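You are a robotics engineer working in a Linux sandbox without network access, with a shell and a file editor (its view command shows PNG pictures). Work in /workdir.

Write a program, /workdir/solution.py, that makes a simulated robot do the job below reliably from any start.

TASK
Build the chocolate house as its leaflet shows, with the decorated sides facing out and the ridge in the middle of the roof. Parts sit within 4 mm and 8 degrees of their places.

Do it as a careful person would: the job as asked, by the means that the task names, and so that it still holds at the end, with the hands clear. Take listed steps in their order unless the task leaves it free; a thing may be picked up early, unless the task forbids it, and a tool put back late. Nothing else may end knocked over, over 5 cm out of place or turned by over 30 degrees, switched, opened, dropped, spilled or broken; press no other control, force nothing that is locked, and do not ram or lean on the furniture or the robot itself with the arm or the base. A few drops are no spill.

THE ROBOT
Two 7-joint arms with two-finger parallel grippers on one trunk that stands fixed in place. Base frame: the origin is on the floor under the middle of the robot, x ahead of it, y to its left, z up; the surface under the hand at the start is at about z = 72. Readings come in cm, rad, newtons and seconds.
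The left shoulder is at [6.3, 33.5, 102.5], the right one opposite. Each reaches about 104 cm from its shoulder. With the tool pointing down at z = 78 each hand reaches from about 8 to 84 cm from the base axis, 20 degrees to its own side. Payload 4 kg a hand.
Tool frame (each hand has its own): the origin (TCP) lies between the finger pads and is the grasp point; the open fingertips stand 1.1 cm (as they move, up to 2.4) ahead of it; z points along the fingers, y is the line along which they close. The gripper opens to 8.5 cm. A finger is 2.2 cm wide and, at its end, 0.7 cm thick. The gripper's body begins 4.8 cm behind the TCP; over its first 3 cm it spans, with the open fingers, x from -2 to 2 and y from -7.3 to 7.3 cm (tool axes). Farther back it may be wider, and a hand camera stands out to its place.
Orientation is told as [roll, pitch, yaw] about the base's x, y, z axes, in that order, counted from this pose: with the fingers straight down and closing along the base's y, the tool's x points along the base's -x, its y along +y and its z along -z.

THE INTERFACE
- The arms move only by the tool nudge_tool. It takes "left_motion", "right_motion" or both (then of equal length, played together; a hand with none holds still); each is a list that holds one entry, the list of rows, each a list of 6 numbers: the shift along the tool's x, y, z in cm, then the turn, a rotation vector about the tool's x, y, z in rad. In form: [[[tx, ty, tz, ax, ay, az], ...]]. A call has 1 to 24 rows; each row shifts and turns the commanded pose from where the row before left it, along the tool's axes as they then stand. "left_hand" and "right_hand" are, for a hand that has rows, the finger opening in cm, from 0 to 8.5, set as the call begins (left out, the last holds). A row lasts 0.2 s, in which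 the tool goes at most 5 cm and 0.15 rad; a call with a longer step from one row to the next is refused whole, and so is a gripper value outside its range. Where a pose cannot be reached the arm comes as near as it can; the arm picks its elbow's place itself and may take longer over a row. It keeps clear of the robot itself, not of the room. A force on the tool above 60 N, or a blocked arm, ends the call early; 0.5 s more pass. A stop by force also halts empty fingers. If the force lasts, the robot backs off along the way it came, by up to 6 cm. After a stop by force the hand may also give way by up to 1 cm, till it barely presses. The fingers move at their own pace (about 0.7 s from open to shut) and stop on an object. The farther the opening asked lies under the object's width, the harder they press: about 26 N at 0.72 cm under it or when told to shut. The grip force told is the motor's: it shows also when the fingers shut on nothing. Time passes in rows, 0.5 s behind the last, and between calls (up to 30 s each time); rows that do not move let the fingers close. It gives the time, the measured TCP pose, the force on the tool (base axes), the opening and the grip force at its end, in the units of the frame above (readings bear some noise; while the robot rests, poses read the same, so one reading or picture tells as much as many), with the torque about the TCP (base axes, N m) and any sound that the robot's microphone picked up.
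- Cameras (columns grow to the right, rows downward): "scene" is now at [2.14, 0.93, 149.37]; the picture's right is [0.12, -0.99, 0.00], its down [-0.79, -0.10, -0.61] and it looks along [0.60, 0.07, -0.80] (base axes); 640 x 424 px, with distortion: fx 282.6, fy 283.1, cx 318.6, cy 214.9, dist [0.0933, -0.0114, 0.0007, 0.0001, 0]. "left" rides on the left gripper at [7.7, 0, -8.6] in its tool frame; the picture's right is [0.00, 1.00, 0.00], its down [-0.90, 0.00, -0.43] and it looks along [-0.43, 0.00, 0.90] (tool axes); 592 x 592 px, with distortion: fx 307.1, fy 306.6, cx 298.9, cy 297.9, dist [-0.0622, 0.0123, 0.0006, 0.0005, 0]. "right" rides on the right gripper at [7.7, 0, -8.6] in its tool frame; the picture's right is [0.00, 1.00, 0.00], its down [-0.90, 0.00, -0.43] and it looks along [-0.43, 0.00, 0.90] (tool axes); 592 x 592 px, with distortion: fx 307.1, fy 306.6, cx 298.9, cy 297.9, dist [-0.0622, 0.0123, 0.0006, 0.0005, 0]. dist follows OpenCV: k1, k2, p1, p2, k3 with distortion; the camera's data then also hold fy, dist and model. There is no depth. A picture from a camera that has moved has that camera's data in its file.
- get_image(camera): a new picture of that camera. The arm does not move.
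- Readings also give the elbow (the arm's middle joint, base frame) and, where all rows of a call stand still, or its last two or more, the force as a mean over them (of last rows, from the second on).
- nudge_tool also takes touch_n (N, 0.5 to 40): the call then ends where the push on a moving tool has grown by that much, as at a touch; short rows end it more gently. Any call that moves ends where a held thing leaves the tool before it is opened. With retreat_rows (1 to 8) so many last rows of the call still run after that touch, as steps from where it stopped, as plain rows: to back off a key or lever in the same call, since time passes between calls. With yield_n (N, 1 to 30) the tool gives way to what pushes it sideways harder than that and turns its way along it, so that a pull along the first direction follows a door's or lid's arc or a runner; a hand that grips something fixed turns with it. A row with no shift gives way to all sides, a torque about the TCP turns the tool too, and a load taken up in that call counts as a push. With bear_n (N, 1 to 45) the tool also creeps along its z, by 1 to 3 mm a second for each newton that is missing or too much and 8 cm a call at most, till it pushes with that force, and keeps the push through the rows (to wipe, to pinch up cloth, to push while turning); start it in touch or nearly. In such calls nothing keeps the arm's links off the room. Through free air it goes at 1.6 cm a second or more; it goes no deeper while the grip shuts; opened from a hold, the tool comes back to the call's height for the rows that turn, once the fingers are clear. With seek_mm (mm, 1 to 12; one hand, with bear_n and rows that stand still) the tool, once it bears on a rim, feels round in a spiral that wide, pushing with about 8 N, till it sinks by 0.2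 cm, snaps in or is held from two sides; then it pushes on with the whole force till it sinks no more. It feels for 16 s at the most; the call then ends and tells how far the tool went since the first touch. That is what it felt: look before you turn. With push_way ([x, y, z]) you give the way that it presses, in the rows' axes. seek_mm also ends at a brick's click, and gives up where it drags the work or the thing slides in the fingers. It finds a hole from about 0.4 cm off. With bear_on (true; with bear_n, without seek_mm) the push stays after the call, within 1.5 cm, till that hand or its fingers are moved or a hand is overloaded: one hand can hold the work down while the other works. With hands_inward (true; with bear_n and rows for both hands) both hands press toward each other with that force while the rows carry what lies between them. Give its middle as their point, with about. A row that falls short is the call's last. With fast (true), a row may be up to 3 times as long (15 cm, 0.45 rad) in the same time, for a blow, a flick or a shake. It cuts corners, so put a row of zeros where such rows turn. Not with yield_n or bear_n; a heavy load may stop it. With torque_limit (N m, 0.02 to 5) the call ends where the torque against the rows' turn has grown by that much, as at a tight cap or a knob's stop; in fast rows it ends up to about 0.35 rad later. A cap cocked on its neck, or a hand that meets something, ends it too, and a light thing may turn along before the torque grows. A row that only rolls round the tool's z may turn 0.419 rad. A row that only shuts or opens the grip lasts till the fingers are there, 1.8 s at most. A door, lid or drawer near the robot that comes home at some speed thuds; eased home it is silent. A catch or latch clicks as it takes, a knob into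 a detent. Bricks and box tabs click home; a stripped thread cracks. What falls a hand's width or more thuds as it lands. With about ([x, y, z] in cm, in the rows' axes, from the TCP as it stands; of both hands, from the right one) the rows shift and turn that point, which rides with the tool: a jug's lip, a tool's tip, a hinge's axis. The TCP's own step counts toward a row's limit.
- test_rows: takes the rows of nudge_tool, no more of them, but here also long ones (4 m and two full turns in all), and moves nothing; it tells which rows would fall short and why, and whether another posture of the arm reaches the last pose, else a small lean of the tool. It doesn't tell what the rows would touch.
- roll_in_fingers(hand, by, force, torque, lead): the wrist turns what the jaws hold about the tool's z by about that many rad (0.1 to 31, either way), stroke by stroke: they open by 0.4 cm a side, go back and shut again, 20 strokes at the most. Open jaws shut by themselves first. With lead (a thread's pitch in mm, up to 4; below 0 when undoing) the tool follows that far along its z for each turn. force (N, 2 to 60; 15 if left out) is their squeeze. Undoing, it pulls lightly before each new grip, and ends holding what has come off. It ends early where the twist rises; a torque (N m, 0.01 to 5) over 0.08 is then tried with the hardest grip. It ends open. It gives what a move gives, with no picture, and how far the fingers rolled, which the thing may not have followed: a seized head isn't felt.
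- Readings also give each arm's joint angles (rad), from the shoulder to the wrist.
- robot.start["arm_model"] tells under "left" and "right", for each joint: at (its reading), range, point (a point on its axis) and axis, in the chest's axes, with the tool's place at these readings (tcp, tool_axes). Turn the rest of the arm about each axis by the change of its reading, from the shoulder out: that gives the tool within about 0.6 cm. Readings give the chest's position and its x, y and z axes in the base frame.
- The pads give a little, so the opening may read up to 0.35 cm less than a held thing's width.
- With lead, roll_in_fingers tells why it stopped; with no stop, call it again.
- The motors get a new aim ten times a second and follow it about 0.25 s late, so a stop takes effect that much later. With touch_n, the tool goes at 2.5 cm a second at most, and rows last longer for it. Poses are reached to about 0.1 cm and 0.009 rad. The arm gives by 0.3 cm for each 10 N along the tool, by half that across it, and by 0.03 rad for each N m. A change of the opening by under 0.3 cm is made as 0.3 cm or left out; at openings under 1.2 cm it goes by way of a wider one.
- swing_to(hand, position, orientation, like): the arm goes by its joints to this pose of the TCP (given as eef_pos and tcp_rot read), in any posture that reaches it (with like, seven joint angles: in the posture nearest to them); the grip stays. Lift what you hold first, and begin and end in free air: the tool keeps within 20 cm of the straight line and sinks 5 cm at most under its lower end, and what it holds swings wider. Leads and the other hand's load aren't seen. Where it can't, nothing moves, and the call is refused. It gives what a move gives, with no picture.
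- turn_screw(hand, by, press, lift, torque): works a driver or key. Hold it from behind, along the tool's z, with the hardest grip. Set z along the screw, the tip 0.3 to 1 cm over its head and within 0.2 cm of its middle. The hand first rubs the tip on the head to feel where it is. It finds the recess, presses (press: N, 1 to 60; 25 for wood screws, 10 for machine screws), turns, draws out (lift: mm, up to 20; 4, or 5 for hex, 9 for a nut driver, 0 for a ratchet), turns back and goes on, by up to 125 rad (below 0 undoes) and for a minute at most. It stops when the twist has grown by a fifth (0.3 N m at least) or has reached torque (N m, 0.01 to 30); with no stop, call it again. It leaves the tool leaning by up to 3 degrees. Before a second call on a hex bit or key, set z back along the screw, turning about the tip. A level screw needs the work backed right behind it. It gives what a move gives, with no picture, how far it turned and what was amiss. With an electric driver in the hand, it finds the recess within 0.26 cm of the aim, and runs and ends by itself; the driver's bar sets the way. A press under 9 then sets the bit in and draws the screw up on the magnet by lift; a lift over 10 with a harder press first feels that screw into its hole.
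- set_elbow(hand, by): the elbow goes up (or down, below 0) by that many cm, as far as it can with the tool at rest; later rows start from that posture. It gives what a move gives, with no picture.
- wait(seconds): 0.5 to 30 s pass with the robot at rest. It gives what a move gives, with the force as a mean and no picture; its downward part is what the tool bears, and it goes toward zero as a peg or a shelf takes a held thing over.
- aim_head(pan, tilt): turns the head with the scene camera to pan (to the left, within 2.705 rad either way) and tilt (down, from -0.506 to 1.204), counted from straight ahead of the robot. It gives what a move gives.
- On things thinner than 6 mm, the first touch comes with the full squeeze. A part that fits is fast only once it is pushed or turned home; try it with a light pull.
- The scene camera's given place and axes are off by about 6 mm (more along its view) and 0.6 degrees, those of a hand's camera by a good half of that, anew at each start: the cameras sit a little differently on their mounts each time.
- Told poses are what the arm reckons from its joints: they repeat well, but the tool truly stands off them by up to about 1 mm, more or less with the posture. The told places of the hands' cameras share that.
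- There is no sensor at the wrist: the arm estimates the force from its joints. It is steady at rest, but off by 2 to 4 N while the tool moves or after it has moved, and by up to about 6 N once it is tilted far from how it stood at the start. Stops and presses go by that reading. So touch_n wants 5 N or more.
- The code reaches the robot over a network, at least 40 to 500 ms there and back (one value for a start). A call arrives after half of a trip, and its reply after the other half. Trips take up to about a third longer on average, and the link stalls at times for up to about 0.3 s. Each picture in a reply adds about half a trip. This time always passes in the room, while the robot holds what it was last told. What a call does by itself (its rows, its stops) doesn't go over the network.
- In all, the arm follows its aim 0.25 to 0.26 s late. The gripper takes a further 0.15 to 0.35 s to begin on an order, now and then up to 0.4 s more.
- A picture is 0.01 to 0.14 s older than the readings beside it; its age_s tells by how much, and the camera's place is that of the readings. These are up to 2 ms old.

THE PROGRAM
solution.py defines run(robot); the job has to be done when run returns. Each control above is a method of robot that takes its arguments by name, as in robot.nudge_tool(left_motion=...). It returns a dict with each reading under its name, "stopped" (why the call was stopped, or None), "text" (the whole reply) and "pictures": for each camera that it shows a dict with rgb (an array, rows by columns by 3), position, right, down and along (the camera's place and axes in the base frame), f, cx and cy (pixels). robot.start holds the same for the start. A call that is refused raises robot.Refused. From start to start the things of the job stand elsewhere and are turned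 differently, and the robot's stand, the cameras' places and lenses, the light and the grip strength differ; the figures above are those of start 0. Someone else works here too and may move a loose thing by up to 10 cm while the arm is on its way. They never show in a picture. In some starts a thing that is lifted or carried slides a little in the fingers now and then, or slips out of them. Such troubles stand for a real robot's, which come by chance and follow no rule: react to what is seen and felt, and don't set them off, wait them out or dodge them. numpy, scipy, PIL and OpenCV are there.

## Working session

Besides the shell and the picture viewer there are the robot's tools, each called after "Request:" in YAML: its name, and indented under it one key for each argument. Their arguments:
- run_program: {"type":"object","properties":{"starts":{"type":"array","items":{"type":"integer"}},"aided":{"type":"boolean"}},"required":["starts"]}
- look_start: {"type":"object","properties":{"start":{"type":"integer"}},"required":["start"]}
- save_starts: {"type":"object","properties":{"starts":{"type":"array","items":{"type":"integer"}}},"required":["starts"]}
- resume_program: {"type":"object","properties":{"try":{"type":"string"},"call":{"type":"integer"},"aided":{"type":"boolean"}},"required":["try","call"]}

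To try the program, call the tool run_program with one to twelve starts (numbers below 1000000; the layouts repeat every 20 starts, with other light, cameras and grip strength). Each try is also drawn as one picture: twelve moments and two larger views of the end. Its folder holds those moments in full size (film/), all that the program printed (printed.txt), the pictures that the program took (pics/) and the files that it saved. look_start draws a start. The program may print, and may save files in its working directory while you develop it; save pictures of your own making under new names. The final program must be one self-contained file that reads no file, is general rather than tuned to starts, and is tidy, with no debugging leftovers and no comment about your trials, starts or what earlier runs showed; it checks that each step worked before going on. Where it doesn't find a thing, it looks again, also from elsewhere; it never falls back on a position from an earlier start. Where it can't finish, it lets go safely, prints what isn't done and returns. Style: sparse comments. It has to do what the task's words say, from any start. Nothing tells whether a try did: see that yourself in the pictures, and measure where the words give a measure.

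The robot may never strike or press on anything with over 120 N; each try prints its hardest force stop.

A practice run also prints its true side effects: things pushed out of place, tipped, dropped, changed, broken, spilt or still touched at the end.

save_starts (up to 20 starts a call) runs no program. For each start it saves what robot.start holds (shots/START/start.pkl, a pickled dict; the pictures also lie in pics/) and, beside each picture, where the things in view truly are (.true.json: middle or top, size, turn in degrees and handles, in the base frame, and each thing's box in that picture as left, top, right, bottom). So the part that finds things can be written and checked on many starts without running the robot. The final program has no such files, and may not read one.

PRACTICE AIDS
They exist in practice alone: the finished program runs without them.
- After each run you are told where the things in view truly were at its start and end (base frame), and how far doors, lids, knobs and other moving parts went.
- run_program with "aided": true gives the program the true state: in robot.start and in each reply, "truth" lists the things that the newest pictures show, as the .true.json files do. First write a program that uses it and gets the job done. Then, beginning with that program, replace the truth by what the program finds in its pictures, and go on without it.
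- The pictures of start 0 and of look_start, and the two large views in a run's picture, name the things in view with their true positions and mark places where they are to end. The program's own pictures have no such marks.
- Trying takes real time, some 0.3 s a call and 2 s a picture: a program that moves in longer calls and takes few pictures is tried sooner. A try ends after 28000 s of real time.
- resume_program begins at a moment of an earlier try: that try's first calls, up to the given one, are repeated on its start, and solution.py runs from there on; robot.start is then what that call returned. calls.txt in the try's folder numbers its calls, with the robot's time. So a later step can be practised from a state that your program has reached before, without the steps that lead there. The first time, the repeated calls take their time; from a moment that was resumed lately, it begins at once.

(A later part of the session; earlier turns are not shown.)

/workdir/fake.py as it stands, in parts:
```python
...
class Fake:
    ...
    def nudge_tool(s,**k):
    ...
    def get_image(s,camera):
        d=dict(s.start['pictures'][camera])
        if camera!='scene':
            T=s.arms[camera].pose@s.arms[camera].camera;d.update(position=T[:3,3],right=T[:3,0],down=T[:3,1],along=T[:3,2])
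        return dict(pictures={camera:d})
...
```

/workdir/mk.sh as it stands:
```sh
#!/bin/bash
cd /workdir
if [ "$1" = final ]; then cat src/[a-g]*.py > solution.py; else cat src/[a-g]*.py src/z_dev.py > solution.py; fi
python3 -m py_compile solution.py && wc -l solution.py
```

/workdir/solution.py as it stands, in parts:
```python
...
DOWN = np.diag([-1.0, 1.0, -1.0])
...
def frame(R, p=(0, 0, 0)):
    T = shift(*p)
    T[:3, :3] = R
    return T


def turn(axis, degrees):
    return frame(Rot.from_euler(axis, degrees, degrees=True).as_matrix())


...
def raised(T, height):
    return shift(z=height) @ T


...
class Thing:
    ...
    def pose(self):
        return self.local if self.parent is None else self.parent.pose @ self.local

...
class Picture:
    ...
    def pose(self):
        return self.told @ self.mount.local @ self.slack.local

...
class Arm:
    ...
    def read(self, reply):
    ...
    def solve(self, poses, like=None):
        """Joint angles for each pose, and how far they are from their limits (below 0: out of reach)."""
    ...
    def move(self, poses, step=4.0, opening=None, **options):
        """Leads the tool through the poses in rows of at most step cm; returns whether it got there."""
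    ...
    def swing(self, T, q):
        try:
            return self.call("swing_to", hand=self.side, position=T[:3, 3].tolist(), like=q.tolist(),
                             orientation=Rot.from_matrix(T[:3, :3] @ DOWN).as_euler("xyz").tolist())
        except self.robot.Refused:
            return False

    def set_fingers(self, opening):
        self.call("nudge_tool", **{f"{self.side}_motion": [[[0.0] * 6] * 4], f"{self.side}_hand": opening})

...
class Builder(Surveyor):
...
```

View /workdir/v/a1.png

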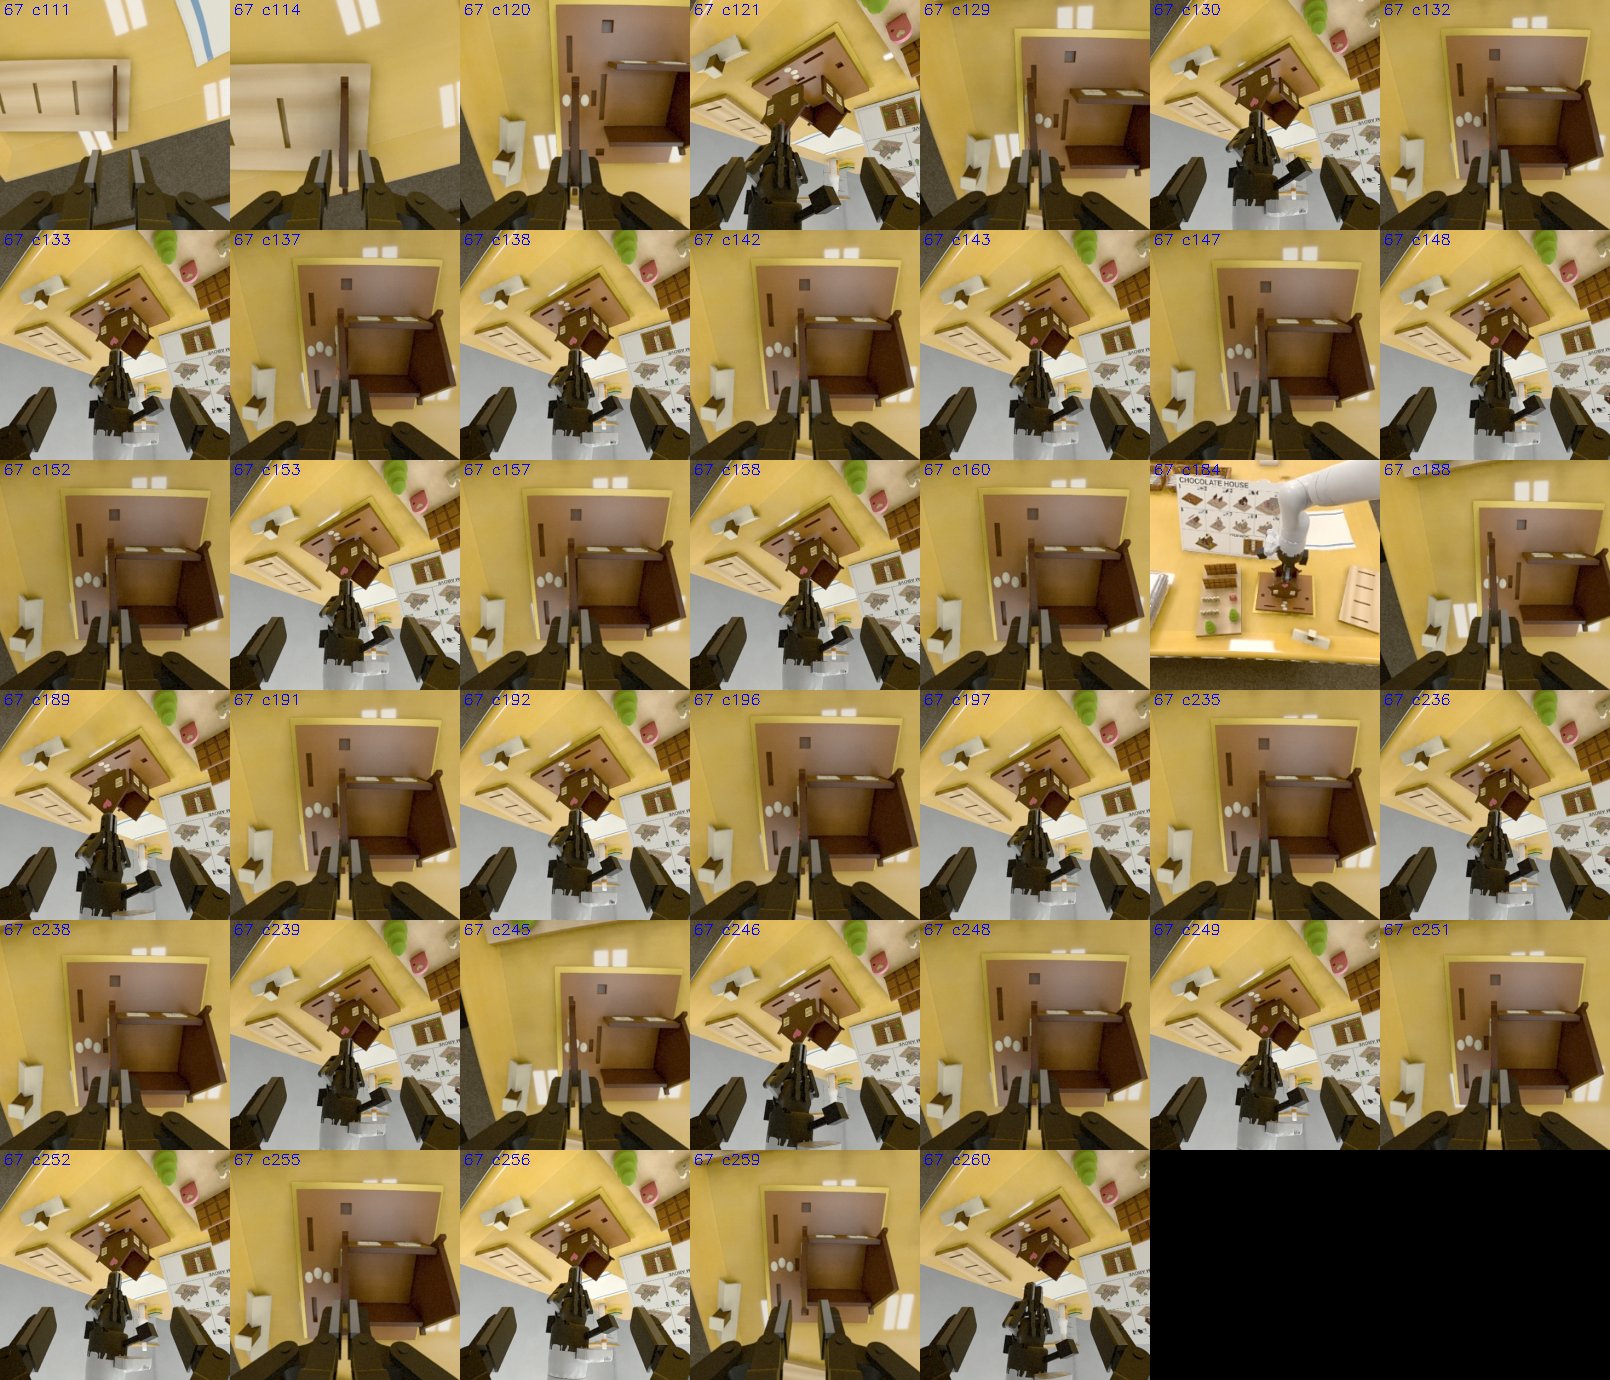

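View /workdir/v/a2.png

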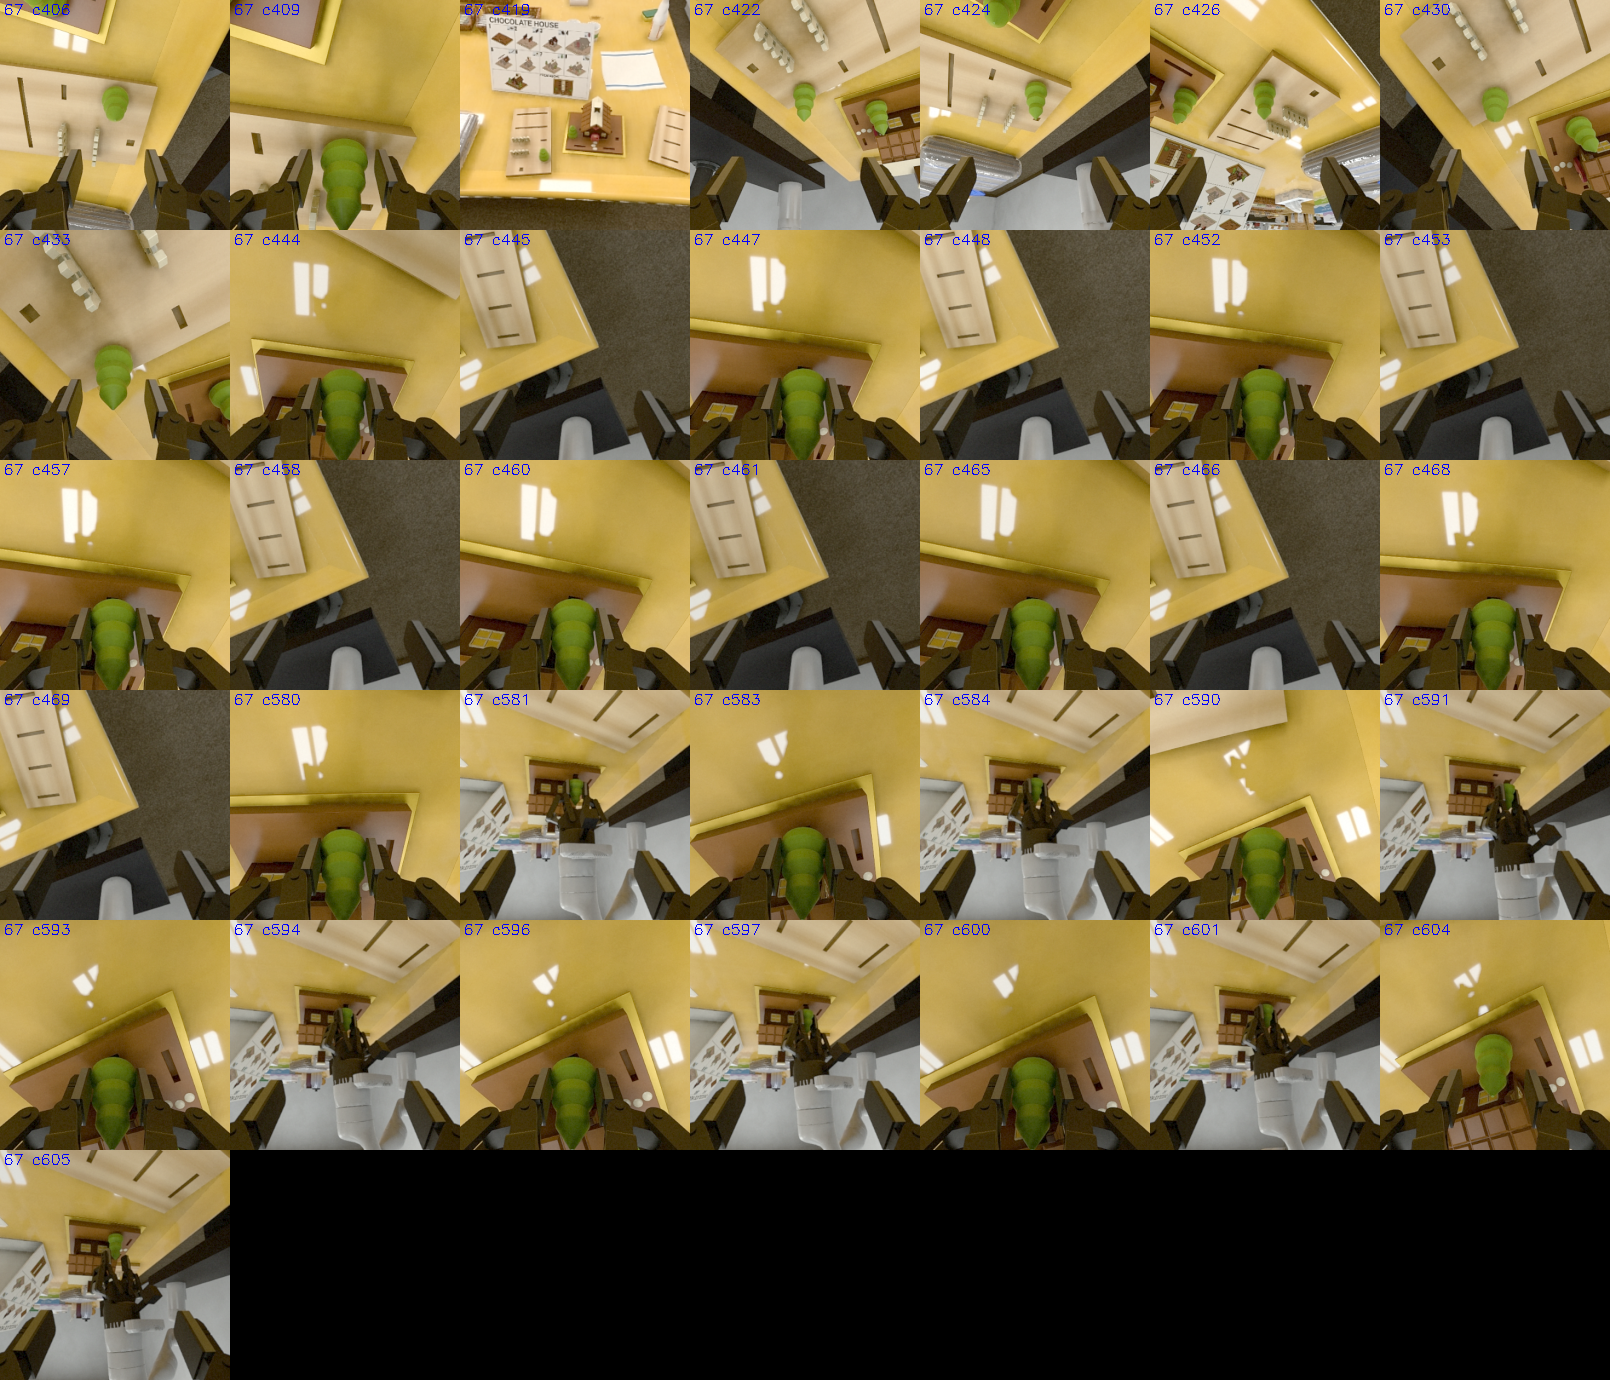

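```bash
cd /workdir && ls runs/024_start688 && sed -n 196,212p runs/024_start688/calls.txt | tr '\n' ';' && cat > x_drag.py <<'E'

def run(robot):
    np.set_printoptions(precision=2, suppress=True)
    b = Builder(robot); arm = b.arms[0]
    def truth(cam):
        o = robot.get_image(camera=cam)
        for t in o["truth"]:
            if "slab" in t["name"] or "roof holder" in t["name"] or "leaflet" in t["name"]: print("  ", t["name"], t["centre"], t["yaw"], t["tilt"])
    T = frame(DOWN, (69.5, 27.4, 90)) @ turn("z", 0)
    q = arm.solve(T)[0][0]; print(arm.swing(T, q), arm.pose[:3, 3], q)
    truth("left")
    arm.set_fingers(2.0)
    arm.move(frame(DOWN, (69.5, 27.4, 77)), step=2)
    arm.move(frame(DOWN, (69.5, 27.4, 75.6)), step=0.2, touch_n=6); print("touch", arm.pose[:3, 3])
    truth("left")
    for k in range(2):
        d = inv(arm.pose)[:3, :3] @ np.array([-2.2, -0.2, 0]) / 16
        o = robot.nudge_tool(left_motion=[[list(d) + [0, 0, 0]] * 16], bear_n=6); arm.read(o)
        print(o["time"], arm.pose[:3, 3], o["left_ft_force"], o["stopped"])
        truth("left")
    arm.move(raised(arm.pose, 12), step=1); truth("left")
E
cat src/[a-g]*.py x_drag.py > solution.py
```

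```text
calls.txt
film
film.png
pics
printed.txt
solution.py
196 429.5 s nudge_tool;197 430.5 s nudge_tool;198 434.3 s nudge_tool;199 435.5 s aim_head;200 435.6 s get_image;201 447.9 s nudge_tool;202 448.1 s get_image;203 456.2 s nudge_tool;204 456.4 s get_image;205 465.2 s nudge_tool;206 465.4 s get_image;207 483.1 s nudge_tool;208 488.8 s nudge_tool;209 492.8 s nudge_tool;210 494.0 s aim_head;211 494.2 s get_image;212 496.0 s aim_head;
```

Request:
resume_program:
  try: "024_start688"
  call: 200
  aided: true

```text
start 688: the program crashed; ended at 436 s after 0 calls; force stops 0; side effects: none; picture: runs/025_start688/film.png
truly, at the start (base frame, cm): chocolate house base middle [58.2, -4.4, 72.8], turned -90.0 degrees; chocolate gable middle [68.3, -30.6, 78.0], turned -99.0 degrees; chocolate gable middle [61.4, -29.5, 78.0], turned -99.0 degrees; chocolate wall middle [54.5, -28.5, 75.6], turned -99.0 degrees; chocolate wall middle [47.5, -27.5, 75.6], turned -99.0 degrees; chocolate door middle [52.7, 20.4, 75.3], turned -84.0 degrees; chocolate tree middle [45.7, 19.3, 76.4], turned -84.0 degrees; chocolate tree middle [41.2, 26.6, 76.4], turned -84.0 degrees; chocolate fence middle [51.9, 28.4, 74.7], turned -84.0 degrees; chocolate fence middle [46.7, 27.8, 74.7], turned -84.0 degrees; chocolate roof slab middle [64.8, 26.5, 76.2], turned -84.0 degrees; chocolate roof slab middle [58.3, 25.8, 76.2], turned -84.0 degrees; chocolate ridge middle [40.9, 8.3, 74.2], turned -168.0 degrees; roof holder middle [53.6, 25.3, 72.8], turned -84.0 degrees; wall holder middle [57.9, -29.0, 72.8], turned -99.0 degrees; chocolate house leaflet middle [84.9, 25.4, 85.3], turned -93.0 degrees
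truly, at the end (base frame, cm): chocolate house base middle [58.3, -4.4, 72.8], turned -90.0 degrees; chocolate gable middle [64.9, -4.3, 78.0], turned 90.0 degrees; chocolate gable middle [55.5, -4.4, 78.0], turned -89.0 degrees; chocolate wall middle [60.3, -8.5, 75.6], turned 0.0 degrees; chocolate wall middle [60.2, -0.2, 75.6], turned -179.0 degrees; chocolate door middle [54.4, -4.4, 75.4], turned -90.0 degrees; chocolate tree middle [45.7, 19.3, 76.4], turned -84.0 degrees; chocolate tree middle [41.2, 26.6, 76.4], turned -84.0 degrees; chocolate fence middle [51.9, 28.4, 74.7], turned -84.0 degrees; chocolate fence middle [46.7, 27.8, 74.7], turned -84.0 degrees; chocolate roof slab middle [69.5, 27.4, 73.1], turned -85.0 degrees; chocolate roof slab middle [58.3, 25.8, 76.2], turned -84.0 degrees; chocolate ridge middle [40.9, 8.3, 74.2], turned -168.0 degrees; wide stock bag middle [52.0, 56.0, 76.0], turned 86.0 degrees; roof holder middle [53.6, 25.3, 72.8], turned -84.0 degrees; green tea sachet middle [50.6, 71.9, 72.3], turned 111.0 degrees
Traceback (most recent call last):
  File "solution.py", line 1858, in run
    b = Builder(robot); arm = b.arms[0]
  File "solution.py", line 1558, in __init__
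    super().__init__(robot)
    ~~~~~~~~~~~~~~~~^^^^^^^
  File "solution.py", line 1345, in __init__
    super().__init__(robot)
    ~~~~~~~~~~~~~~~~^^^^^^^
  File "solution.py", line 1234, in __init__
    self.arms = left, right = Arm(robot, "left"), Arm(robot, "right")
                              ~~~^^^^^^^^^^^^^^^
  File "solution.py", line 773, in __init__
    self.lens = Picture(start["pictures"][side])
                        ~~~~~~~~~~~~~~~~~^^^^^^
KeyError: 'left'
```

```bash
cd /workdir && sed -i 's/^    b = Builder(robot); arm = b.arms\[0\]/    for h in ("left", "right"): robot.start["pictures"][h] = robot.get_image(camera=h)["pictures"][h]\n    b = Builder(robot); arm = b.arms[0]/' x_drag.py && cat src/[a-g]*.py x_drag.py > solution.py
```

```text
(no output)
```

Request:
resume_program:
  try: "024_start688"
  call: 200
  aided: true

```text
start 688: the program ran to its end; ended at 464 s after 14 calls; force stops 0; side effects: none; picture: runs/026_start688/film.png
truly, at the start (base frame, cm): chocolate house base middle [58.2, -4.4, 72.8], turned -90.0 degrees; chocolate gable middle [68.3, -30.6, 78.0], turned -99.0 degrees; chocolate gable middle [61.4, -29.5, 78.0], turned -99.0 degrees; chocolate wall middle [54.5, -28.5, 75.6], turned -99.0 degrees; chocolate wall middle [47.5, -27.5, 75.6], turned -99.0 degrees; chocolate door middle [52.7, 20.4, 75.3], turned -84.0 degrees; chocolate tree middle [45.7, 19.3, 76.4], turned -84.0 degrees; chocolate tree middle [41.2, 26.6, 76.4], turned -84.0 degrees; chocolate fence middle [51.9, 28.4, 74.7], turned -84.0 degrees; chocolate fence middle [46.7, 27.8, 74.7], turned -84.0 degrees; chocolate roof slab middle [64.8, 26.5, 76.2], turned -84.0 degrees; chocolate roof slab middle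 [58.3, 25.8, 76.2], turned -84.0 degrees; chocolate ridge middle [40.9, 8.3, 74.2], turned -168.0 degrees; roof holder middle [53.6, 25.3, 72.8], turned -84.0 degrees; wall holder middle [57.9, -29.0, 72.8], turned -99.0 degrees; chocolate house leaflet middle [84.9, 25.4, 85.3], turned -93.0 degrees
truly, at the end (base frame, cm): chocolate house base middle [58.3, -4.4, 72.8], turned -90.0 degrees; chocolate gable middle [64.9, -4.3, 78.0], turned 90.0 degrees; chocolate gable middle [55.5, -4.4, 78.0], turned -89.0 degrees; chocolate wall middle [60.3, -8.5, 75.6], turned 0.0 degrees; chocolate wall middle [60.2, -0.2, 75.6], turned -179.0 degrees; chocolate door middle [54.4, -4.4, 75.4], turned -90.0 degrees; chocolate tree middle [45.4, 19.3, 76.4], turned -84.0 degrees; chocolate tree middle [41.0, 26.6, 76.4], turned -84.0 degrees; chocolate fence middle [51.6, 28.4, 74.7], turned -84.0 degrees; chocolate fence middle [46.5, 27.8, 74.7], turned -84.0 degrees; chocolate roof slab middle [69.1, 27.4, 73.1], turned -84.0 degrees; chocolate roof slab middle [58.1, 25.8, 76.2], turned -84.0 degrees; chocolate ridge middle [40.9, 8.3, 74.2], turned -168.0 degrees; roof holder middle [53.4, 25.3, 72.8], turned -84.0 degrees; chocolate house leaflet middle [84.9, 25.4, 85.3], turned -93.0 degrees; wide stock bag middle [52.0, 56.0, 76.0], turned 86.0 degrees
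True [69.49 27.36 89.95] [-0.03  0.93 -0.3   0.89  0.25  1.35  2.93]
   chocolate roof slab [69.5, 27.4, 73.1] -85.0 106
   chocolate roof slab [58.3, 25.8, 76.2] -84.0 0
   chocolate house leaflet [84.9, 25.4, 85.3] -93.0 0
   roof holder [53.6, 25.3, 72.8] -84.0 0
touch [69.65 27.37 76.33]
   chocolate roof slab [69.6, 27.5, 73.0] -85.0 106
   chocolate roof slab [58.3, 25.8, 76.2] -84.0 0
   chocolate house leaflet [84.9, 25.4, 85.3] -93.0 0
   roof holder [53.6, 25.3, 72.8] -84.0 0
456.3 [67.51 27.17 76.61] [2.6, 0.2, 5.3] None
   chocolate roof slab [69.0, 27.4, 73.6] -84.0 90
   chocolate roof slab [58.1, 25.8, 76.2] -84.0 0
   roof holder [53.4, 25.3, 72.8] -84.0 0
   chocolate house leaflet [84.9, 25.4, 85.3] -93.0 0
460.4 [65.36 27.   76.57] [3.7, -0.3, 6.4] None
   chocolate roof slab [69.0, 27.4, 73.6] -84.0 90
   chocolate roof slab [58.1, 25.8, 76.2] -84.0 0
   roof holder [53.4, 25.3, 72.8] -84.0 0
   chocolate house leaflet [84.9, 25.4, 85.3] -93.0 0
   chocolate roof slab [69.1, 27.4, 73.1] -84.0 107
   chocolate roof slab [58.1, 25.8, 76.2] -84.0 0
   roof holder [53.4, 25.3, 72.8] -84.0 0
   chocolate house leaflet [84.9, 25.4, 85.3] -93.0 0
```

```bash
cd /workdir && ./mk.sh final && cat fk.sh && ls *.py | tr '\n' ' ' && cat $(grep -o '[a-z_0-9]*\.py' fk.sh | head -1) | head -120; ls shots | tr '\n' ' '
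```

```text
1854 solution.py
#!/bin/bash
export OMP_NUM_THREADS=1 OPENBLAS_NUM_THREADS=1
cd /workdir
echo "$@" | tr ' ' '\n' | xargs -P2 -I{} sh -c 'o=$(python3 fake.py {} 2>&1 | grep -v -E "swing|no truth" | tail -3); echo "{} $(grep -o "FACE.*" /tmp/fake/{}/log.txt | cut -c7- | tr "\n" " ") F$(grep -c "watch.*False" /tmp/fake/{}/log.txt) $o"'
b1.py b2.py b3.py b4.py b5.py b6.py b7.py b8.py ba0.py cam.py drops.py dv.py e1.py ed.py ev.py ex2.py ex_head.py fake.py final_v5.py final_v6.py final_v7.py g1.py g10.py g11.py g12.py g13.py g14.py g15.py g16.py g17.py g2.py g20.py g21.py g22.py g23.py g24.py g25.py g26.py g27.py g28.py g29.py g3.py g4.py g5.py g6.py g7.py g8.py g9.py geo.py m1.py s1.py solution.py t1.py t17.py t18.py t19.py t2.py t20.py t3.py t4.py t5.py t6.py t7.py x_drag.py # kinematic stand-in with rendered pictures, to catch plain bugs before a real try
import sys,os,pickle,numpy as np
os.makedirs('/tmp/fake/'+sys.argv[1],exist_ok=True);os.chdir('/tmp/fake/'+sys.argv[1])
sys.path.insert(0,'/workdir');import solution as S,dv
from solution import *
class Fake:
    class Refused(Exception): pass
    def __init__(s,i):
        s.start=pickle.load(open(f'/workdir/shots/{i}/start.pkl','rb'));s.st=dict(s.start);s.arms={h:Arm(s,h) for h in('left','right')};s.truth=dv.alltruth(i)
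    def out(s):
        for h,a in s.arms.items():
            s.st[h+'_eef_pos']=a.pose[:3,3];s.st[h+'_tcp_rot']=Rot.from_matrix(a.pose[:3,:3]@DOWN).as_euler('xyz');s.st[h+'_joint angles']=a.joints;s.st[h+'_width']=a.width
        return dict(s.st)
    def nudge_tool(s,**k):
        for h,a in s.arms.items():
            if h+'_motion' in k:
                assert len(k[h+'_motion'][0])<=24
                if h+'_hand' in k: a.width=k[h+'_hand'] or s.grip
                for r in k[h+'_motion'][0]:
                    assert norm(r[:3])<=5 and norm(r[3:])<=.15
                    a.hand.local=a.pose@twist(r);q,m=a.solve(a.pose,a.joints);a.joints=q[0]
                    if m[0]<-.5: print('unreach',h,a.pose[:3,3],q)
        return s.out()
    def swing_to(s,hand,position,orientation,like):
        a=s.arms[hand];a.hand.local=frame(Rot.from_euler('xyz',orientation).as_matrix()@DOWN,position);a.joints=np.array(like);print('swing');return s.out()
    def aim_head(s,**k): return s.out()
    def get_image(s,camera):
        d=dict(s.start['pictures'][camera])
        if camera!='scene':
            T=s.arms[camera].pose@s.arms[camera].camera;d.update(position=T[:3,3],right=T[:3,0],down=T[:3,1],along=T[:3,2])
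        return dict(pictures={camera:d})
S.fit=lambda pictures,things,*a,**k:{t:(90,100) for t in things}
S.DROP_AT=set();S.agreement=lambda *a:.9
I=int(sys.argv[1]);W={t.name:t for j in (I%20,I%20+20) for t in dv.world(dv.alltruth(j))}
def loc(b,thing,pictures,reach):
    if thing.name in W: b.place(thing,W[thing.name].pose)
    else: print('no truth',thing.name); b.place(thing,spot(50,-30,-90,73.6) if 'holder' in thing.name else spot(88,25,90,72))
    return .9
S.Builder.locate=loc
SN=S.SNAP;S.SNAP=lambda tag,**k:SN(tag,**k) if tag=='travel' and k['arm'].held else 0
f=Fake(int(sys.argv[1]));t0=S.Builder.take
def take(b,p,*a): f.grip=p.grip.width;return t0(b,p,*a)
S.Builder.take=take
S.run(f)
0 1 10 11 12 13 14 15 16 17 18 19 2 20 21 22 23 24 25 26 27 28 29 3 30 31 32 33 34 35 36 37 38 39 4 5 6 7 8 9 
```

```bash
cd /workdir && for f in runs/*/log.txt; do awk -v f=$f '/TAKE#/{t=$0} /TROUBLE in .*slipped/{s=$0; w=1} w&&/FOUND/{split(t,a," at "); split(a[2],b,"grip"); split($0,c,"TRUE"); split(s,e," "); print substr(f,6,12), e[5], b[1], substr(c[1],index(c[1],"FOUND")+6); w=0}' $f; done | tr -s ' ' | tail -n 90
```

```text
009_start16/ travel [46.75 8.71 73.6 ] door [56.1 -6.46 73.98] [ 0. -0. -1.] [ 0.21 -0.98 0. ] 
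012_start20/ travel [ 53.65 -17.15 73.6 ] wall [82.82 20.85 75.69] [-0.82 0.12 0.55] [0.56 0.02 0.83] 
012_start21/ travel [32.26 4.2 72. ] ridge [33.54 4.35 74.2 ] [-0.1 -0.99 0. ] [0. 0. 1.] 
012_start21/ travel [33.44 34.55 73.66] tree [41.8 24.29 75.07] [-0.39 -0.31 0.87] [ 0.3 -0.93 -0.2 ] 
012_start22/ travel [ 44.66 -21.71 73.48] wall [48.17 -0.09 73.91] [-0. 0. -1.] [-0.06 1. 0. ] 
012_start23/ travel [ 41.56 -32.27 73.6 ] wall [66.86 9.22 76.46] [-0.42 -0.28 -0.86] [ 0.9 -0.03 -0.43] 
012_start24/ travel [ 63.43 -16.63 73.49] wall [ 62.82 -12.27 73.82] [ 0. -0. 1.] [-0.79 0.62 0. ] 
012_start24/ travel [ 77.35 -16.65 73.54] gable [ 70.67 -18.53 73.86] [0. 0. 1.] [-0.65 -0.76 0. ] 
012_start25/ travel [ 52.24 -22.2 73.6 ] wall [ 59.29 -13.19 73.4 ] [-0.03 0.26 0.96] [ 0.34 -0.9 0.26] 
012_start26/ travel [ 45.04 -22.31 73.6 ] wall [54.61 -1.76 76.59] [-0.99 0.14 0. ] [-0. -0. -1.] 
012_start27/ travel [ 59.99 -37.37 73.54] gable [53.05 -8.64 72.56] [0.02 0.71 0.7 ] [ 0.7 -0.51 0.5 ] 
013_start28/ travel [ 61.43 -29.62 73.48] gable [47.34 -3.45 73.43] [-0.23 0. 0.97] [-0.92 0.33 -0.22] 
013_start28/ travel [41.22 26.6 73.56] tree [63.95 26.54 75.09] [-0.35 -0.05 0.93] [-0.5 0.85 -0.15] 
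013_start28/ travel [51.91 28.45 73.55] fence [61.56 17.11 73.16] [-0.05 0.46 -0.89] [ 0.09 -0.88 -0.46] 
013_start29/ travel [52.54 33.54 73.59] roof slab [50.69 15.92 74.28] [-0.01 -0.02 1. ] [-0.33 -0.95 -0.02] 
013_start29/ travel [33.55 26.61 73.56] tree [35.55 50.39 73.55] [-0.63 0.62 0.47] [ 0.62 0.77 -0.17] 
013_start30/ travel [ 56.99 -14.23 73.57] gable [64.67 -0.51 73.96] [0.01 0. 1. ] [ 0.35 0.94 -0. ] 
013_start30/ travel [67.03 32.61 73.59] roof slab [72.04 17.58 73.07] [-0.15 -0.28 -0.95] [-0.45 -0.83 0.32] 
013_start31/ travel [41.47 28.51 73.6 ] door [44.34 21.39 72.47] [0.01 0.1 1. ] [ 0.96 0.26 -0.03] 
013_start31/ travel [34.8 27.63 73.6 ] tree [57.17 21.16 73.53] [0.13 0.22 0.97] [-0.29 0.94 -0.17] 
013_start31/ travel [36. 36.13 73.54] fence [37.8 34.82 73.86] [ 0.01 0.02 -1. ] [0.47 0.88 0.02] 
013_start32/ travel [64.81 29.94 73.55] roof slab [63.87 17.55 74.09] [-0.02 -0.02 -1. ] [ 0.84 0.54 -0.03] 
013_start32/ travel [58.33 29.1 73.53] roof slab [56.09 22.43 73.72] [ 0. 0. -1.] [-0.91 -0.42 -0. ] 
013_start33/ travel [ 60.6 -32.94 73.54] gable [ 55.16 -20.12 77.59] [-0. -1. 0.01] [-0.95 0. 0.3 ] 
013_start33/ travel [53.81 21.83 73.5 ] roof slab [55.23 17.22 77.1 ] [ 0.99 -0.13 -0.01] [-0.01 -0.01 -1. ] 
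013_start33/ travel [42.31 22.1 73.53] fence [39.43 5.46 73.9 ] [-0.99 -0.14 -0.01] [ 0.01 0.01 -1. ] 
013_start34/ travel [57.64 14.44 73.6 ] door [72.62 10.18 72.39] [-0.03 0.02 -1. ] [-0.71 -0.7 0.01] 
013_start34/ travel [69.22 19.97 73.48] roof slab [73.85 16.63 73.54] [-0.48 -0.03 -0.88] [-0.88 -0.04 0.48] 
013_start35/ travel [ 66.5 -29.22 73.49] wall [ 63.07 -14.64 75.72] [ 1. 0.07 -0. ] [ 0.03 -0.47 0.88] 
013_start35/ travel [59.66 15.04 73.6 ] door [83.33 -9.95 72.33] [ 0.03 -0.03 1. ] [ 0.81 0.59 -0. ] 
014_start39/ travel [34.49 24.38 73.65] tree [35.55 20.15 75.08] [ 0.81 -0.49 0.32] [-0.46 -0.87 -0.19] 
014_start39/ travel [40.05 24.64 73.55] fence [43.6 5.84 72.48] [0.01 0.09 1. ] [-0.21 -0.97 0.09] 
015_start46/ travel [ 58.82 -22.33 73.55] gable [43.85 -1.5 75.57] [ 0.31 -0.05 0.95] [-0.94 0.11 0.31] 
015_start46/ travel [47.57 21.1 73.6 ] door [48.38 15.11 72.56] [ 0.1 -0.07 -0.99] [0.84 0.54 0.05] 
015_start46/ travel [47.83 29.38 73.46] fence [49.71 20.21 75.47] [ 0.44 -0.89 -0.08] [ 0.04 -0.07 1. ] 
015_start47/ travel [ 60.24 -37.63 73.57] gable [ 42.06 -22.63 73.62] [0.07 0.19 0.98] [-0.95 0.31 0.01] 
015_start48/ travel [ 54.48 -28.65 73.57] wall [ 57.55 -21.71 73.8 ] [-0.04 -0.27 -0.96] [ 0.94 0.3 -0.13] 
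015_start48/ travel [40.77 8.26 72. ] ridge [44.4 2.42 74.92] [0.8 0.59 0.02] [-0.27 0.33 0.9 ] 
015_start48/ travel [46.76 27.82 73.48] fence [51.55 26.06 73.93] [0.02 0. 1. ] [ 0.5 -0.86 -0.01] 
015_start49/ travel [ 52.21 -14.21 73.49] gable [41.92 -8.86 76.05] [ 0.97 -0.25 0. ] [-0.16 -0.62 -0.77] 
015_start50/ travel [ 63.76 -14.9 73.56] gable [50.4 9.31 74.03] [ 0.01 -0. 1. ] [-1. 0.06 0.01] 
015_start50/ travel [ 56.79 -14.33 73.56] gable [58.94 -0.07 73.97] [-0.01 -0. -1. ] [-0.51 0.86 0. ] 
015_start50/ travel [42.4 8.79 72.02] ridge [44.2 8.45 73.55] [-0.51 -0.86 -0. ] [ 0.85 -0.5 -0.18] 
015_start51/ travel [ 51.75 -18.23 73.53] gable [39.81 -7.25 73.01] [-0.03 -0.17 0.98] [-0.72 -0.68 -0.14] 
015_start51/ travel [34.83 27.58 73.56] tree [50.42 23.21 73.51] [0.2 0.05 0.98] [ 0.74 0.65 -0.18] 
015_start51/ travel [30.47 35.11 73.51] tree [41.28 22.13 73.52] [ 0.07 0.95 -0.3 ] [ 0.98 -0.12 -0.18] 
015_start52/ travel [53.51 24.01 73.6 ] door [54.95 19.32 72.32] [-0. 0.03 1. ] [-0.95 -0.3 0. ] 
015_start52/ travel [41.45 29.46 73.44] tree [47.63 25.54 75.13] [0.42 0.54 0.72] [ 0.88 -0.44 -0.18] 
015_start52/ travel [52.1 31.45 73.55] fence [53.99 18.7 74.51] [-1. 0.01 0.03] [ 0.02 -0.44 0.9 ] 
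015_start53/ travel [60.06 23.46 73.58] roof slab [61.83 2.8 74.06] [ 0.31 -0. 0.95] [ 0.91 0.29 -0.3 ] 
015_start53/ travel [36.95 20.13 73.55] tree [37.13 37.23 73.52] [-0.57 -0.71 -0.41] [ 0.81 -0.56 -0.18] 
015_start53/ travel [42.29 22.22 73.56] fence [41.61 -2.57 73.18] [-0.52 -0.02 0.85] [0.85 0.01 0.52] 
015_start54/ travel [ 52.09 -35.75 73.6 ] wall [ 61.02 -20.79 73.21] [-0.05 0.25 -0.97] [0.22 0.95 0.23] 
015_start54/ travel [63.04 19.51 73.48] roof slab [55.22 -4.58 80.72] [ 0.32 -0.63 -0.71] [-0.3 0.65 -0.7 ] 
015_start54/ travel [57.03 22.38 73.54] fence [65.38 7.51 72.52] [-0.05 0.03 -1. ] [0.27 0.96 0.02] 
015_start55/ travel [ 58.66 -28.99 73.6 ] wall [59.3 -9.32 76.43] [1. 0.06 0. ] [-0. -0.01 1. ] 
015_start55/ travel [ 66.4 -29.29 73.47] wall [ 59.42 -16.35 73.25] [ 0.02 -0.21 0.98] [-0.98 -0.19 -0.02] 
017_start56/ take [ 64.95 -37.29 73.56] gable [ 64.19 -37.36 77.92] [0.99 0.03 0.16] [-0.16 -0. 0.99] 
017_start56/ put [38.1 -4.76 72. ] ridge [ 51.97 -13.67 84.79] [ 1. -0.01 0. ] [-0. -0. 1.] 
017_start56/ take [39.53 8.88 73.54] tree [39.49 8.77 76.22] [ 0.91 -0.41 -0.01] [-0. -0.03 1. ] 
017_start57/ take [ 42.64 -26.64 73.6 ] wall [ 42.3 -26.18 75.6 ] [ 0.99 -0.15 -0.02] [ 0.02 -0.01 1. ] 
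017_start57/ put [34.25 0.47 72. ] ridge [52.59 -3.14 84.68] [-0.99 0.16 -0. ] [-0. -0. 1.] 
017_start58/ take [49.34 24.28 73.52] roof slab [49.93 24.24 76.1 ] [ 0.99 -0.1 -0.12] [ 0.12 -0.01 0.99] 
017_start58/ travel [32.95 28.54 73.54] tree [44.23 13.67 73.54] [ 0.35 -0.63 -0.69] [ 0.76 0.63 -0.18] 
017_start58/ travel [38.49 28.54 73.52] fence [35.17 3.86 72.31] [0.01 0. 1. ] [-0.71 -0.71 0.01] 
017_start59/ put [ 57.13 -31.7 73.64] gable [ 63.52 -10.83 72.37] [-0.01 0. 1. ] [1. 0.08 0.01] 
017_start59/ put [44.52 16.13 73.6 ] door [43.11 -7.77 76.22] [ 0.99 -0.14 -0.01] [0.02 0.03 1. ] 
017_start59/ take [50.84 20.45 73.53] roof slab [51.16 20.34 76.17] [ 1. -0.08 0. ] [-0. 0. 1.] 
017_start59/ travel [40.02 24.52 73.51] fence [49.82 14.08 73.87] [-0.01 0. 1. ] [ 0.84 -0.53 0.01] 
017_start60/ travel [ 73.86 -19.37 73.65] gable [57.83 -9.95 77.19] [ 0.99 -0.14 0.02] [-0.11 -0.83 -0.54] 
017_start60/ travel [54.61 25.95 73.47] tree [58.76 4.1 77.14] [ 0.4 -0.92 0.02] [-0. 0.02 1. ] 
017_start60/ put [53.14 34.4 73.46] fence [54.71 -0.86 73.95] [-0.98 0.18 0.04] [ 0.04 -0.02 1. ] 
017_start61/ travel [49.02 27.95 73.53] roof slab [52.13 -7.51 73.88] [ 0.08 0.09 -0.99] [-0.99 0.1 -0.07] 
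017_start61/ put [55.32 26.27 73.49] roof slab [51.94 5.49 80.88] [-0.07 -0.7 -0.71] [ 0.06 0.71 -0.71] 
017_start61/ take [39.07 33.83 73.51] fence [38.78 33.87 74.65] [ 0.95 -0.25 -0.2 ] [ 0.2 -0.05 0.98] 
017_start62/ put [43.71 24.28 73.6 ] door [54.97 2.28 73.96] [ 0.01 0.01 -1. ] [ 0.45 -0.9 -0. ] 
017_start63/ take [ 41.54 -32.49 73.6 ] wall [ 41.3 -32.2 75.6] [ 0.98 -0.2 -0.02] [ 0.02 -0.01 1. ] 
018_start69/ put [ 33.81 -24.06 73.42] wall [43.23 2.33 76.37] [ 0.07 1. -0. ] [0. 0. 1.] 
018_start71/ put [41.5 28.39 73.6 ] door [39.67 10.84 76.25] [ 0.97 -0.24 -0.02] [ 0.01 -0.02 1. ] 
018_start72/ travel [ 51.54 -21.62 73.53] wall [60.48 9.34 76.55] [-0.21 -0.98 -0. ] [ 0. -0. 1.] 
022_start315 travel [58.45 22.84 73.54] fence [60.28 16.53 73.86] [ 0.01 -0.01 1. ] [-0.96 0.27 0.01] 
```

```bash
cd /workdir && cat drops.py; sed -n 1,140p src/b_vision.py
```

```text
# offline: let held parts fall on my own model of the scene, keep where they come to rest
from dv import *
import mujoco,sys
def geoms(name,shape,assets,attr):
    s=''
    V=shape.corners;k=0
    for j,(planes,lo,hi) in enumerate(shape.hulls):
        if (hi-lo).min()<0.1: continue
        P=V[(V@planes[:,:3].T+planes[:,3]).max(1)<1e-3]
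        key=f'{name}_{j}'.replace(' ','');assets[key]=' '.join('%.5f'%x for x in (P/100).ravel())
        s+=f'<geom type="mesh" mesh="{key}" {attr}/>'
    return s
def pq(T):
    q=Rot.from_matrix(T[:3,:3]).as_quat();return 'pos="%f %f %f" quat="%f %f %f %f"'%(*T[:3,3]/100,q[3],*q[:3])
def fall(part,T,others,rng):
    A={};body=''
    for t in others: body+=f'<body {pq(t.pose)}>'+geoms(t.name,t.shape,A,'')+'</body>'
    body+=f'<body name="p" {pq(T)}><freejoint/>'+geoms(part.name,part.shape,A,'density="1300"')+'</body>'
    xml='<mujoco><option timestep="0.001" cone="elliptic"/><default><geom friction="0.5 0.005 0.0002" condim="6" solref="0.004 1"/></default><asset>'+''.join(f'<mesh name="{k}" vertex="{v}"/>' for k,v in A.items())+'</asset><worldbody><geom type="plane" size="2 2 .1" pos="0 0 0.72"/>'+body+'</worldbody></mujoco>'
    m=mujoco.MjModel.from_xml_string(xml);d=mujoco.MjData(m);d.qvel[:3]=rng.normal(size=3)*.06;d.qvel[3:]=rng.normal(size=3)*1.0
    mujoco.mj_step(m,d,1800)
    return frame(Rot.from_quat(np.roll(d.qpos[3:],-1)).as_matrix(),d.qpos[:3]*100)
def job(name):
    r=Run(name);r.rgb=lambda i:np.zeros((592,592,3),np.float32);rng=np.random.default_rng(0);out=[];done=set()
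    for n,(tag,_) in r.snaps.items():
        if tag!='travel':continue
        k=r.get(n);b,arm=k['b'],k['arm']
        if not arm.held or len(b.built) in done:continue
        done.add(len(b.built));part=arm.held
        way=route(arm,k['goal'],k['q'],b.obstacles(arm))
        if way is None:continue
        W=np.concatenate([between(arm.pose,way[0][0],3),way[0],[k['goal']]])
        for j in range(2):
            T=W[rng.integers(len(W))]@arm.load[1]
            out.append((name,n,part.name,fall(part,T,[t for t in b.room() if t is not part],rng)))
    return out
if __name__=='__main__':
    from multiprocessing import Pool
    with Pool(2) as p: D=sum(p.map(job,sys.argv[1:]),[])
    pickle.dump(D,open('drops.pkl','wb'));print(Counter(d[2] for d in D))

# ---------------------------------------------------------------- seeing

# The colours of each material where it faces up and where it stands upright or lies in shadow.
LIT, SHADED = np.array([
    [(200, 155, 68), (135, 98, 28)], [(52, 29, 15), (38, 18, 2)], [(125, 78, 42), (70, 36, 2)],
    [(128, 80, 45), (68, 36, 2)], [(50, 26, 5), (35, 18, 2)], [(195, 160, 55), (125, 95, 15)],
    [(168, 137, 98), (105, 70, 16)], [(222, 214, 188), (105, 88, 55)], [(88, 113, 20), (62, 72, 8)],
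    [(205, 115, 130), (110, 40, 35)], [(215, 185, 105), (125, 97, 40)], [(205, 202, 192), (150, 143, 125)],
    [(18, 16, 12), (22, 17, 8)], [(100, 100, 100), (100, 100, 100)]], float).swapaxes(0, 1)
GAMMA = 1.3


def shaded(material, normal):
    return SHADED[material] + (LIT - SHADED)[material] * np.clip(normal[..., 2:], 0, 1)


class Picture:
    """A picture with its camera, and the robot's (shape, pose) bodies as they stood for it.
    Mount and slack are the corrections of the camera's told pose."""

    def __init__(self, data, mount=None, bodies=()):
        self.bodies = bodies
        self.rgb = np.asarray(data["rgb"], np.float32)
        self.focal = np.array([data["f"], data.get("fy", data["f"])])
        self.centre = np.array([data["cx"], data["cy"]])
        self.dist = np.array(data.get("dist", [0] * 5), float)
        axes = Rot.from_matrix(np.array([data["right"], data["down"], data["along"]]).T).as_matrix()
        self.told = frame(axes, data["position"])
        self.mount = mount or Thing("mount", np.eye(4))
        self.slack = Thing("slack", np.eye(4))

    @property
    def pose(self):
        return self.told @ self.mount.local @ self.slack.local

    def project(self, P):
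        T = self.pose
        C = (P - T[:3, 3]) @ T[:3, :3]
        x, y = np.moveaxis(np.clip(C[..., :2] / np.maximum(C[..., 2:], 1e-3), -1.6, 1.6), -1, 0)
        k1, k2, p1, p2, k3 = self.dist
        r = x * x + y * y
        g = 1 + r * (k1 + r * (k2 + r * k3))
        return np.stack([x * g + 2 * p1 * x * y + p2 * (r + 2 * x * x),
                         y * g + p1 * (r + 2 * y * y) + 2 * p2 * x * y], -1) * self.focal + self.centre

    def rays(self, pixels):
        xy = cv2.undistortPoints(((pixels - self.centre) / self.focal).reshape(-1, 1, 2), np.eye(3), self.dist)[:, 0]
        return unit(np.c_[xy, np.ones(len(xy))] @ self.pose[:3, :3].T)

    def meets(self, scene, rays):
        return trace([*((t.shape, t.pose) for t in scene), *self.bodies], self.pose[:3, 3], rays)

    def shows(self, pixels, margin=3):
        return ((pixels > margin) & (pixels < np.array(self.rgb.shape[1::-1]) - 1 - margin)).all(-1)

    def sample(self, pixels):
        return cv2.remap(self.rgb, pixels.astype(np.float32), None, cv2.INTER_CUBIC, borderMode=cv2.BORDER_REPLICATE)


class Edges:
    """The points of the things' outlines that a picture should show, and how well each offset across them fits."""

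    STEP = 0.25

    def __init__(self, picture, things, scene):
        self.picture, self.things = picture, things
        self.local = np.vstack([t.shape.points for t in things])
        self.which = np.repeat(np.arange(len(things)), [len(t.shape.points) for t in things])
        P = self.points()
        pixels = picture.project(P)
        along = picture.project(P + 0.01 * np.vstack([t.shape.tangents @ t.pose[:3, :3].T for t in things])) - pixels
        eye = picture.pose[:3, 3]
        distance = norm(P - eye, axis=1)
        self.normal = unit(along)[:, ::-1] * (1, -1)
        keep = picture.shows(pixels, 5) & (norm(along, axis=1) * distance > 0.003 * picture.focal[0])
        keep[0] |= not keep.any()
        pixels, distance = pixels[keep], distance[keep]
        self.select(keep)
        probes = pixels + np.array([-1.0, 1.0, -5.0, 5.0])[:, None, None] * self.normal
        index, depth, material, normal = (a.reshape(4, -1, *a.shape[1:]) for a in picture.meets(scene, picture.rays(probes)))
        own = np.array([scene.index(t) for t in things])[self.which]
        on_edge = ((index[:2] == own) & (abs(depth[:2] - distance) < 0.15 + 0.012 * distance)).any(0)
        colour = shaded(material, normal)
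        contrast = colour[1] - colour[0]
        keep = (on_edge & (depth[:2].min(0) > distance - 0.3 - 0.02 * distance) & (material < ROBOT).all(0)
                & (material[0] != material[1]) & picture.shows(pixels, 5))
        self.select(keep)
        self.pixels, self.contrast = pixels[keep], unit(contrast[keep])

    def select(self, keep):
        self.local, self.which, self.normal = self.local[keep], self.which[keep], self.normal[keep]

    def points(self):
        T = np.array([t.pose for t in self.things])[self.which]
        return np.einsum("nij,nj->ni", T[:, :3, :3], self.local) + T[:, :3, 3]

    def offsets(self):
        return ((self.picture.project(self.points()) - self.pixels) * self.normal).sum(1)

    def strength(self, reach):
        """The colour step per pixel at the offsets -reach..reach, counted as far as it goes the expected way."""
        if not len(self.pixels):
            return np.zeros((0, round(2 * reach / self.STEP) + 1))
        s = np.arange(-reach - 2, reach + 2.01, self.STEP)
        line = self.pixels[:, None] + s[:, None] * self.normal[:, None]
        side = self.normal[:, None, ::-1] * (1, -1)
        profile = sum(self.picture.sample(line + k * side) for k in (-1, 0, 1)) / 3
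        light = (np.maximum(profile, 0) / 255) ** GAMMA
        step = gaussian_filter1d(light, 0.6 / self.STEP, axis=1, order=1)[:, 8:-8] / self.STEP
        agree = (unit(np.gradient(profile, axis=1)[:, 8:-8]) * self.contrast[:, None]).sum(2)
        level = np.maximum(light.mean((1, 2)), 0.003) ** (1 / GAMMA)
        slope = 255 / GAMMA * level ** (1 - GAMMA) / (0.5 + 1.3 * level)
        return norm(step, axis=2) * np.clip(0.6 + 0.6 * agree, 0.1, 1) * slope[:, None]

    def measure(self, reach):
        """The offset of the best edge near each point, and its strength."""
        S = self.strength(reach)
        peak = np.zeros_like(S)
        peak[:, 1:-1] = S[:, 1:-1] * (S[:, 1:-1] >= S[:, :-2]) * (S[:, 1:-1] > S[:, 2:])
        s = np.linspace(-reach, reach, S.shape[1])
        k = (peak / (1 + (1.5 * s / reach) ** 2)).argmax(1).clip(1, len(s) - 2)
        i = np.arange(len(k))
        a, b, c = S[i, k - 1], S[i, k], S[i, k + 1]
        return s[k] + self.STEP * np.clip((a - c) / (2 * (a - 2 * b + c) - 1e-9), -1, 1), peak[i, k]


def spread(xyz, degrees):
    return np.r_[np.broadcast_to(xyz, 3), np.radians(np.broadcast_to(degrees, 3))] + 1e-6


def fit(pictures, things, scene, free, search=None, reaches=(5, 3, 2, 2)):
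    """Moves the free nodes (node: spread of its pose) till the things' edges lie on those in the pictures.
    Returns, for each thing, the share of its edge points that were found, and their number."""
    nodes, start = list(free), [n.local for n in free]
    sigma = np.concatenate([free[n] for n in nodes])

    def set_to(x):
        for k, node in enumerate(nodes):
            node.local = start[k] @ twist((x * sigma)[6 * k:6 * k + 6])
```

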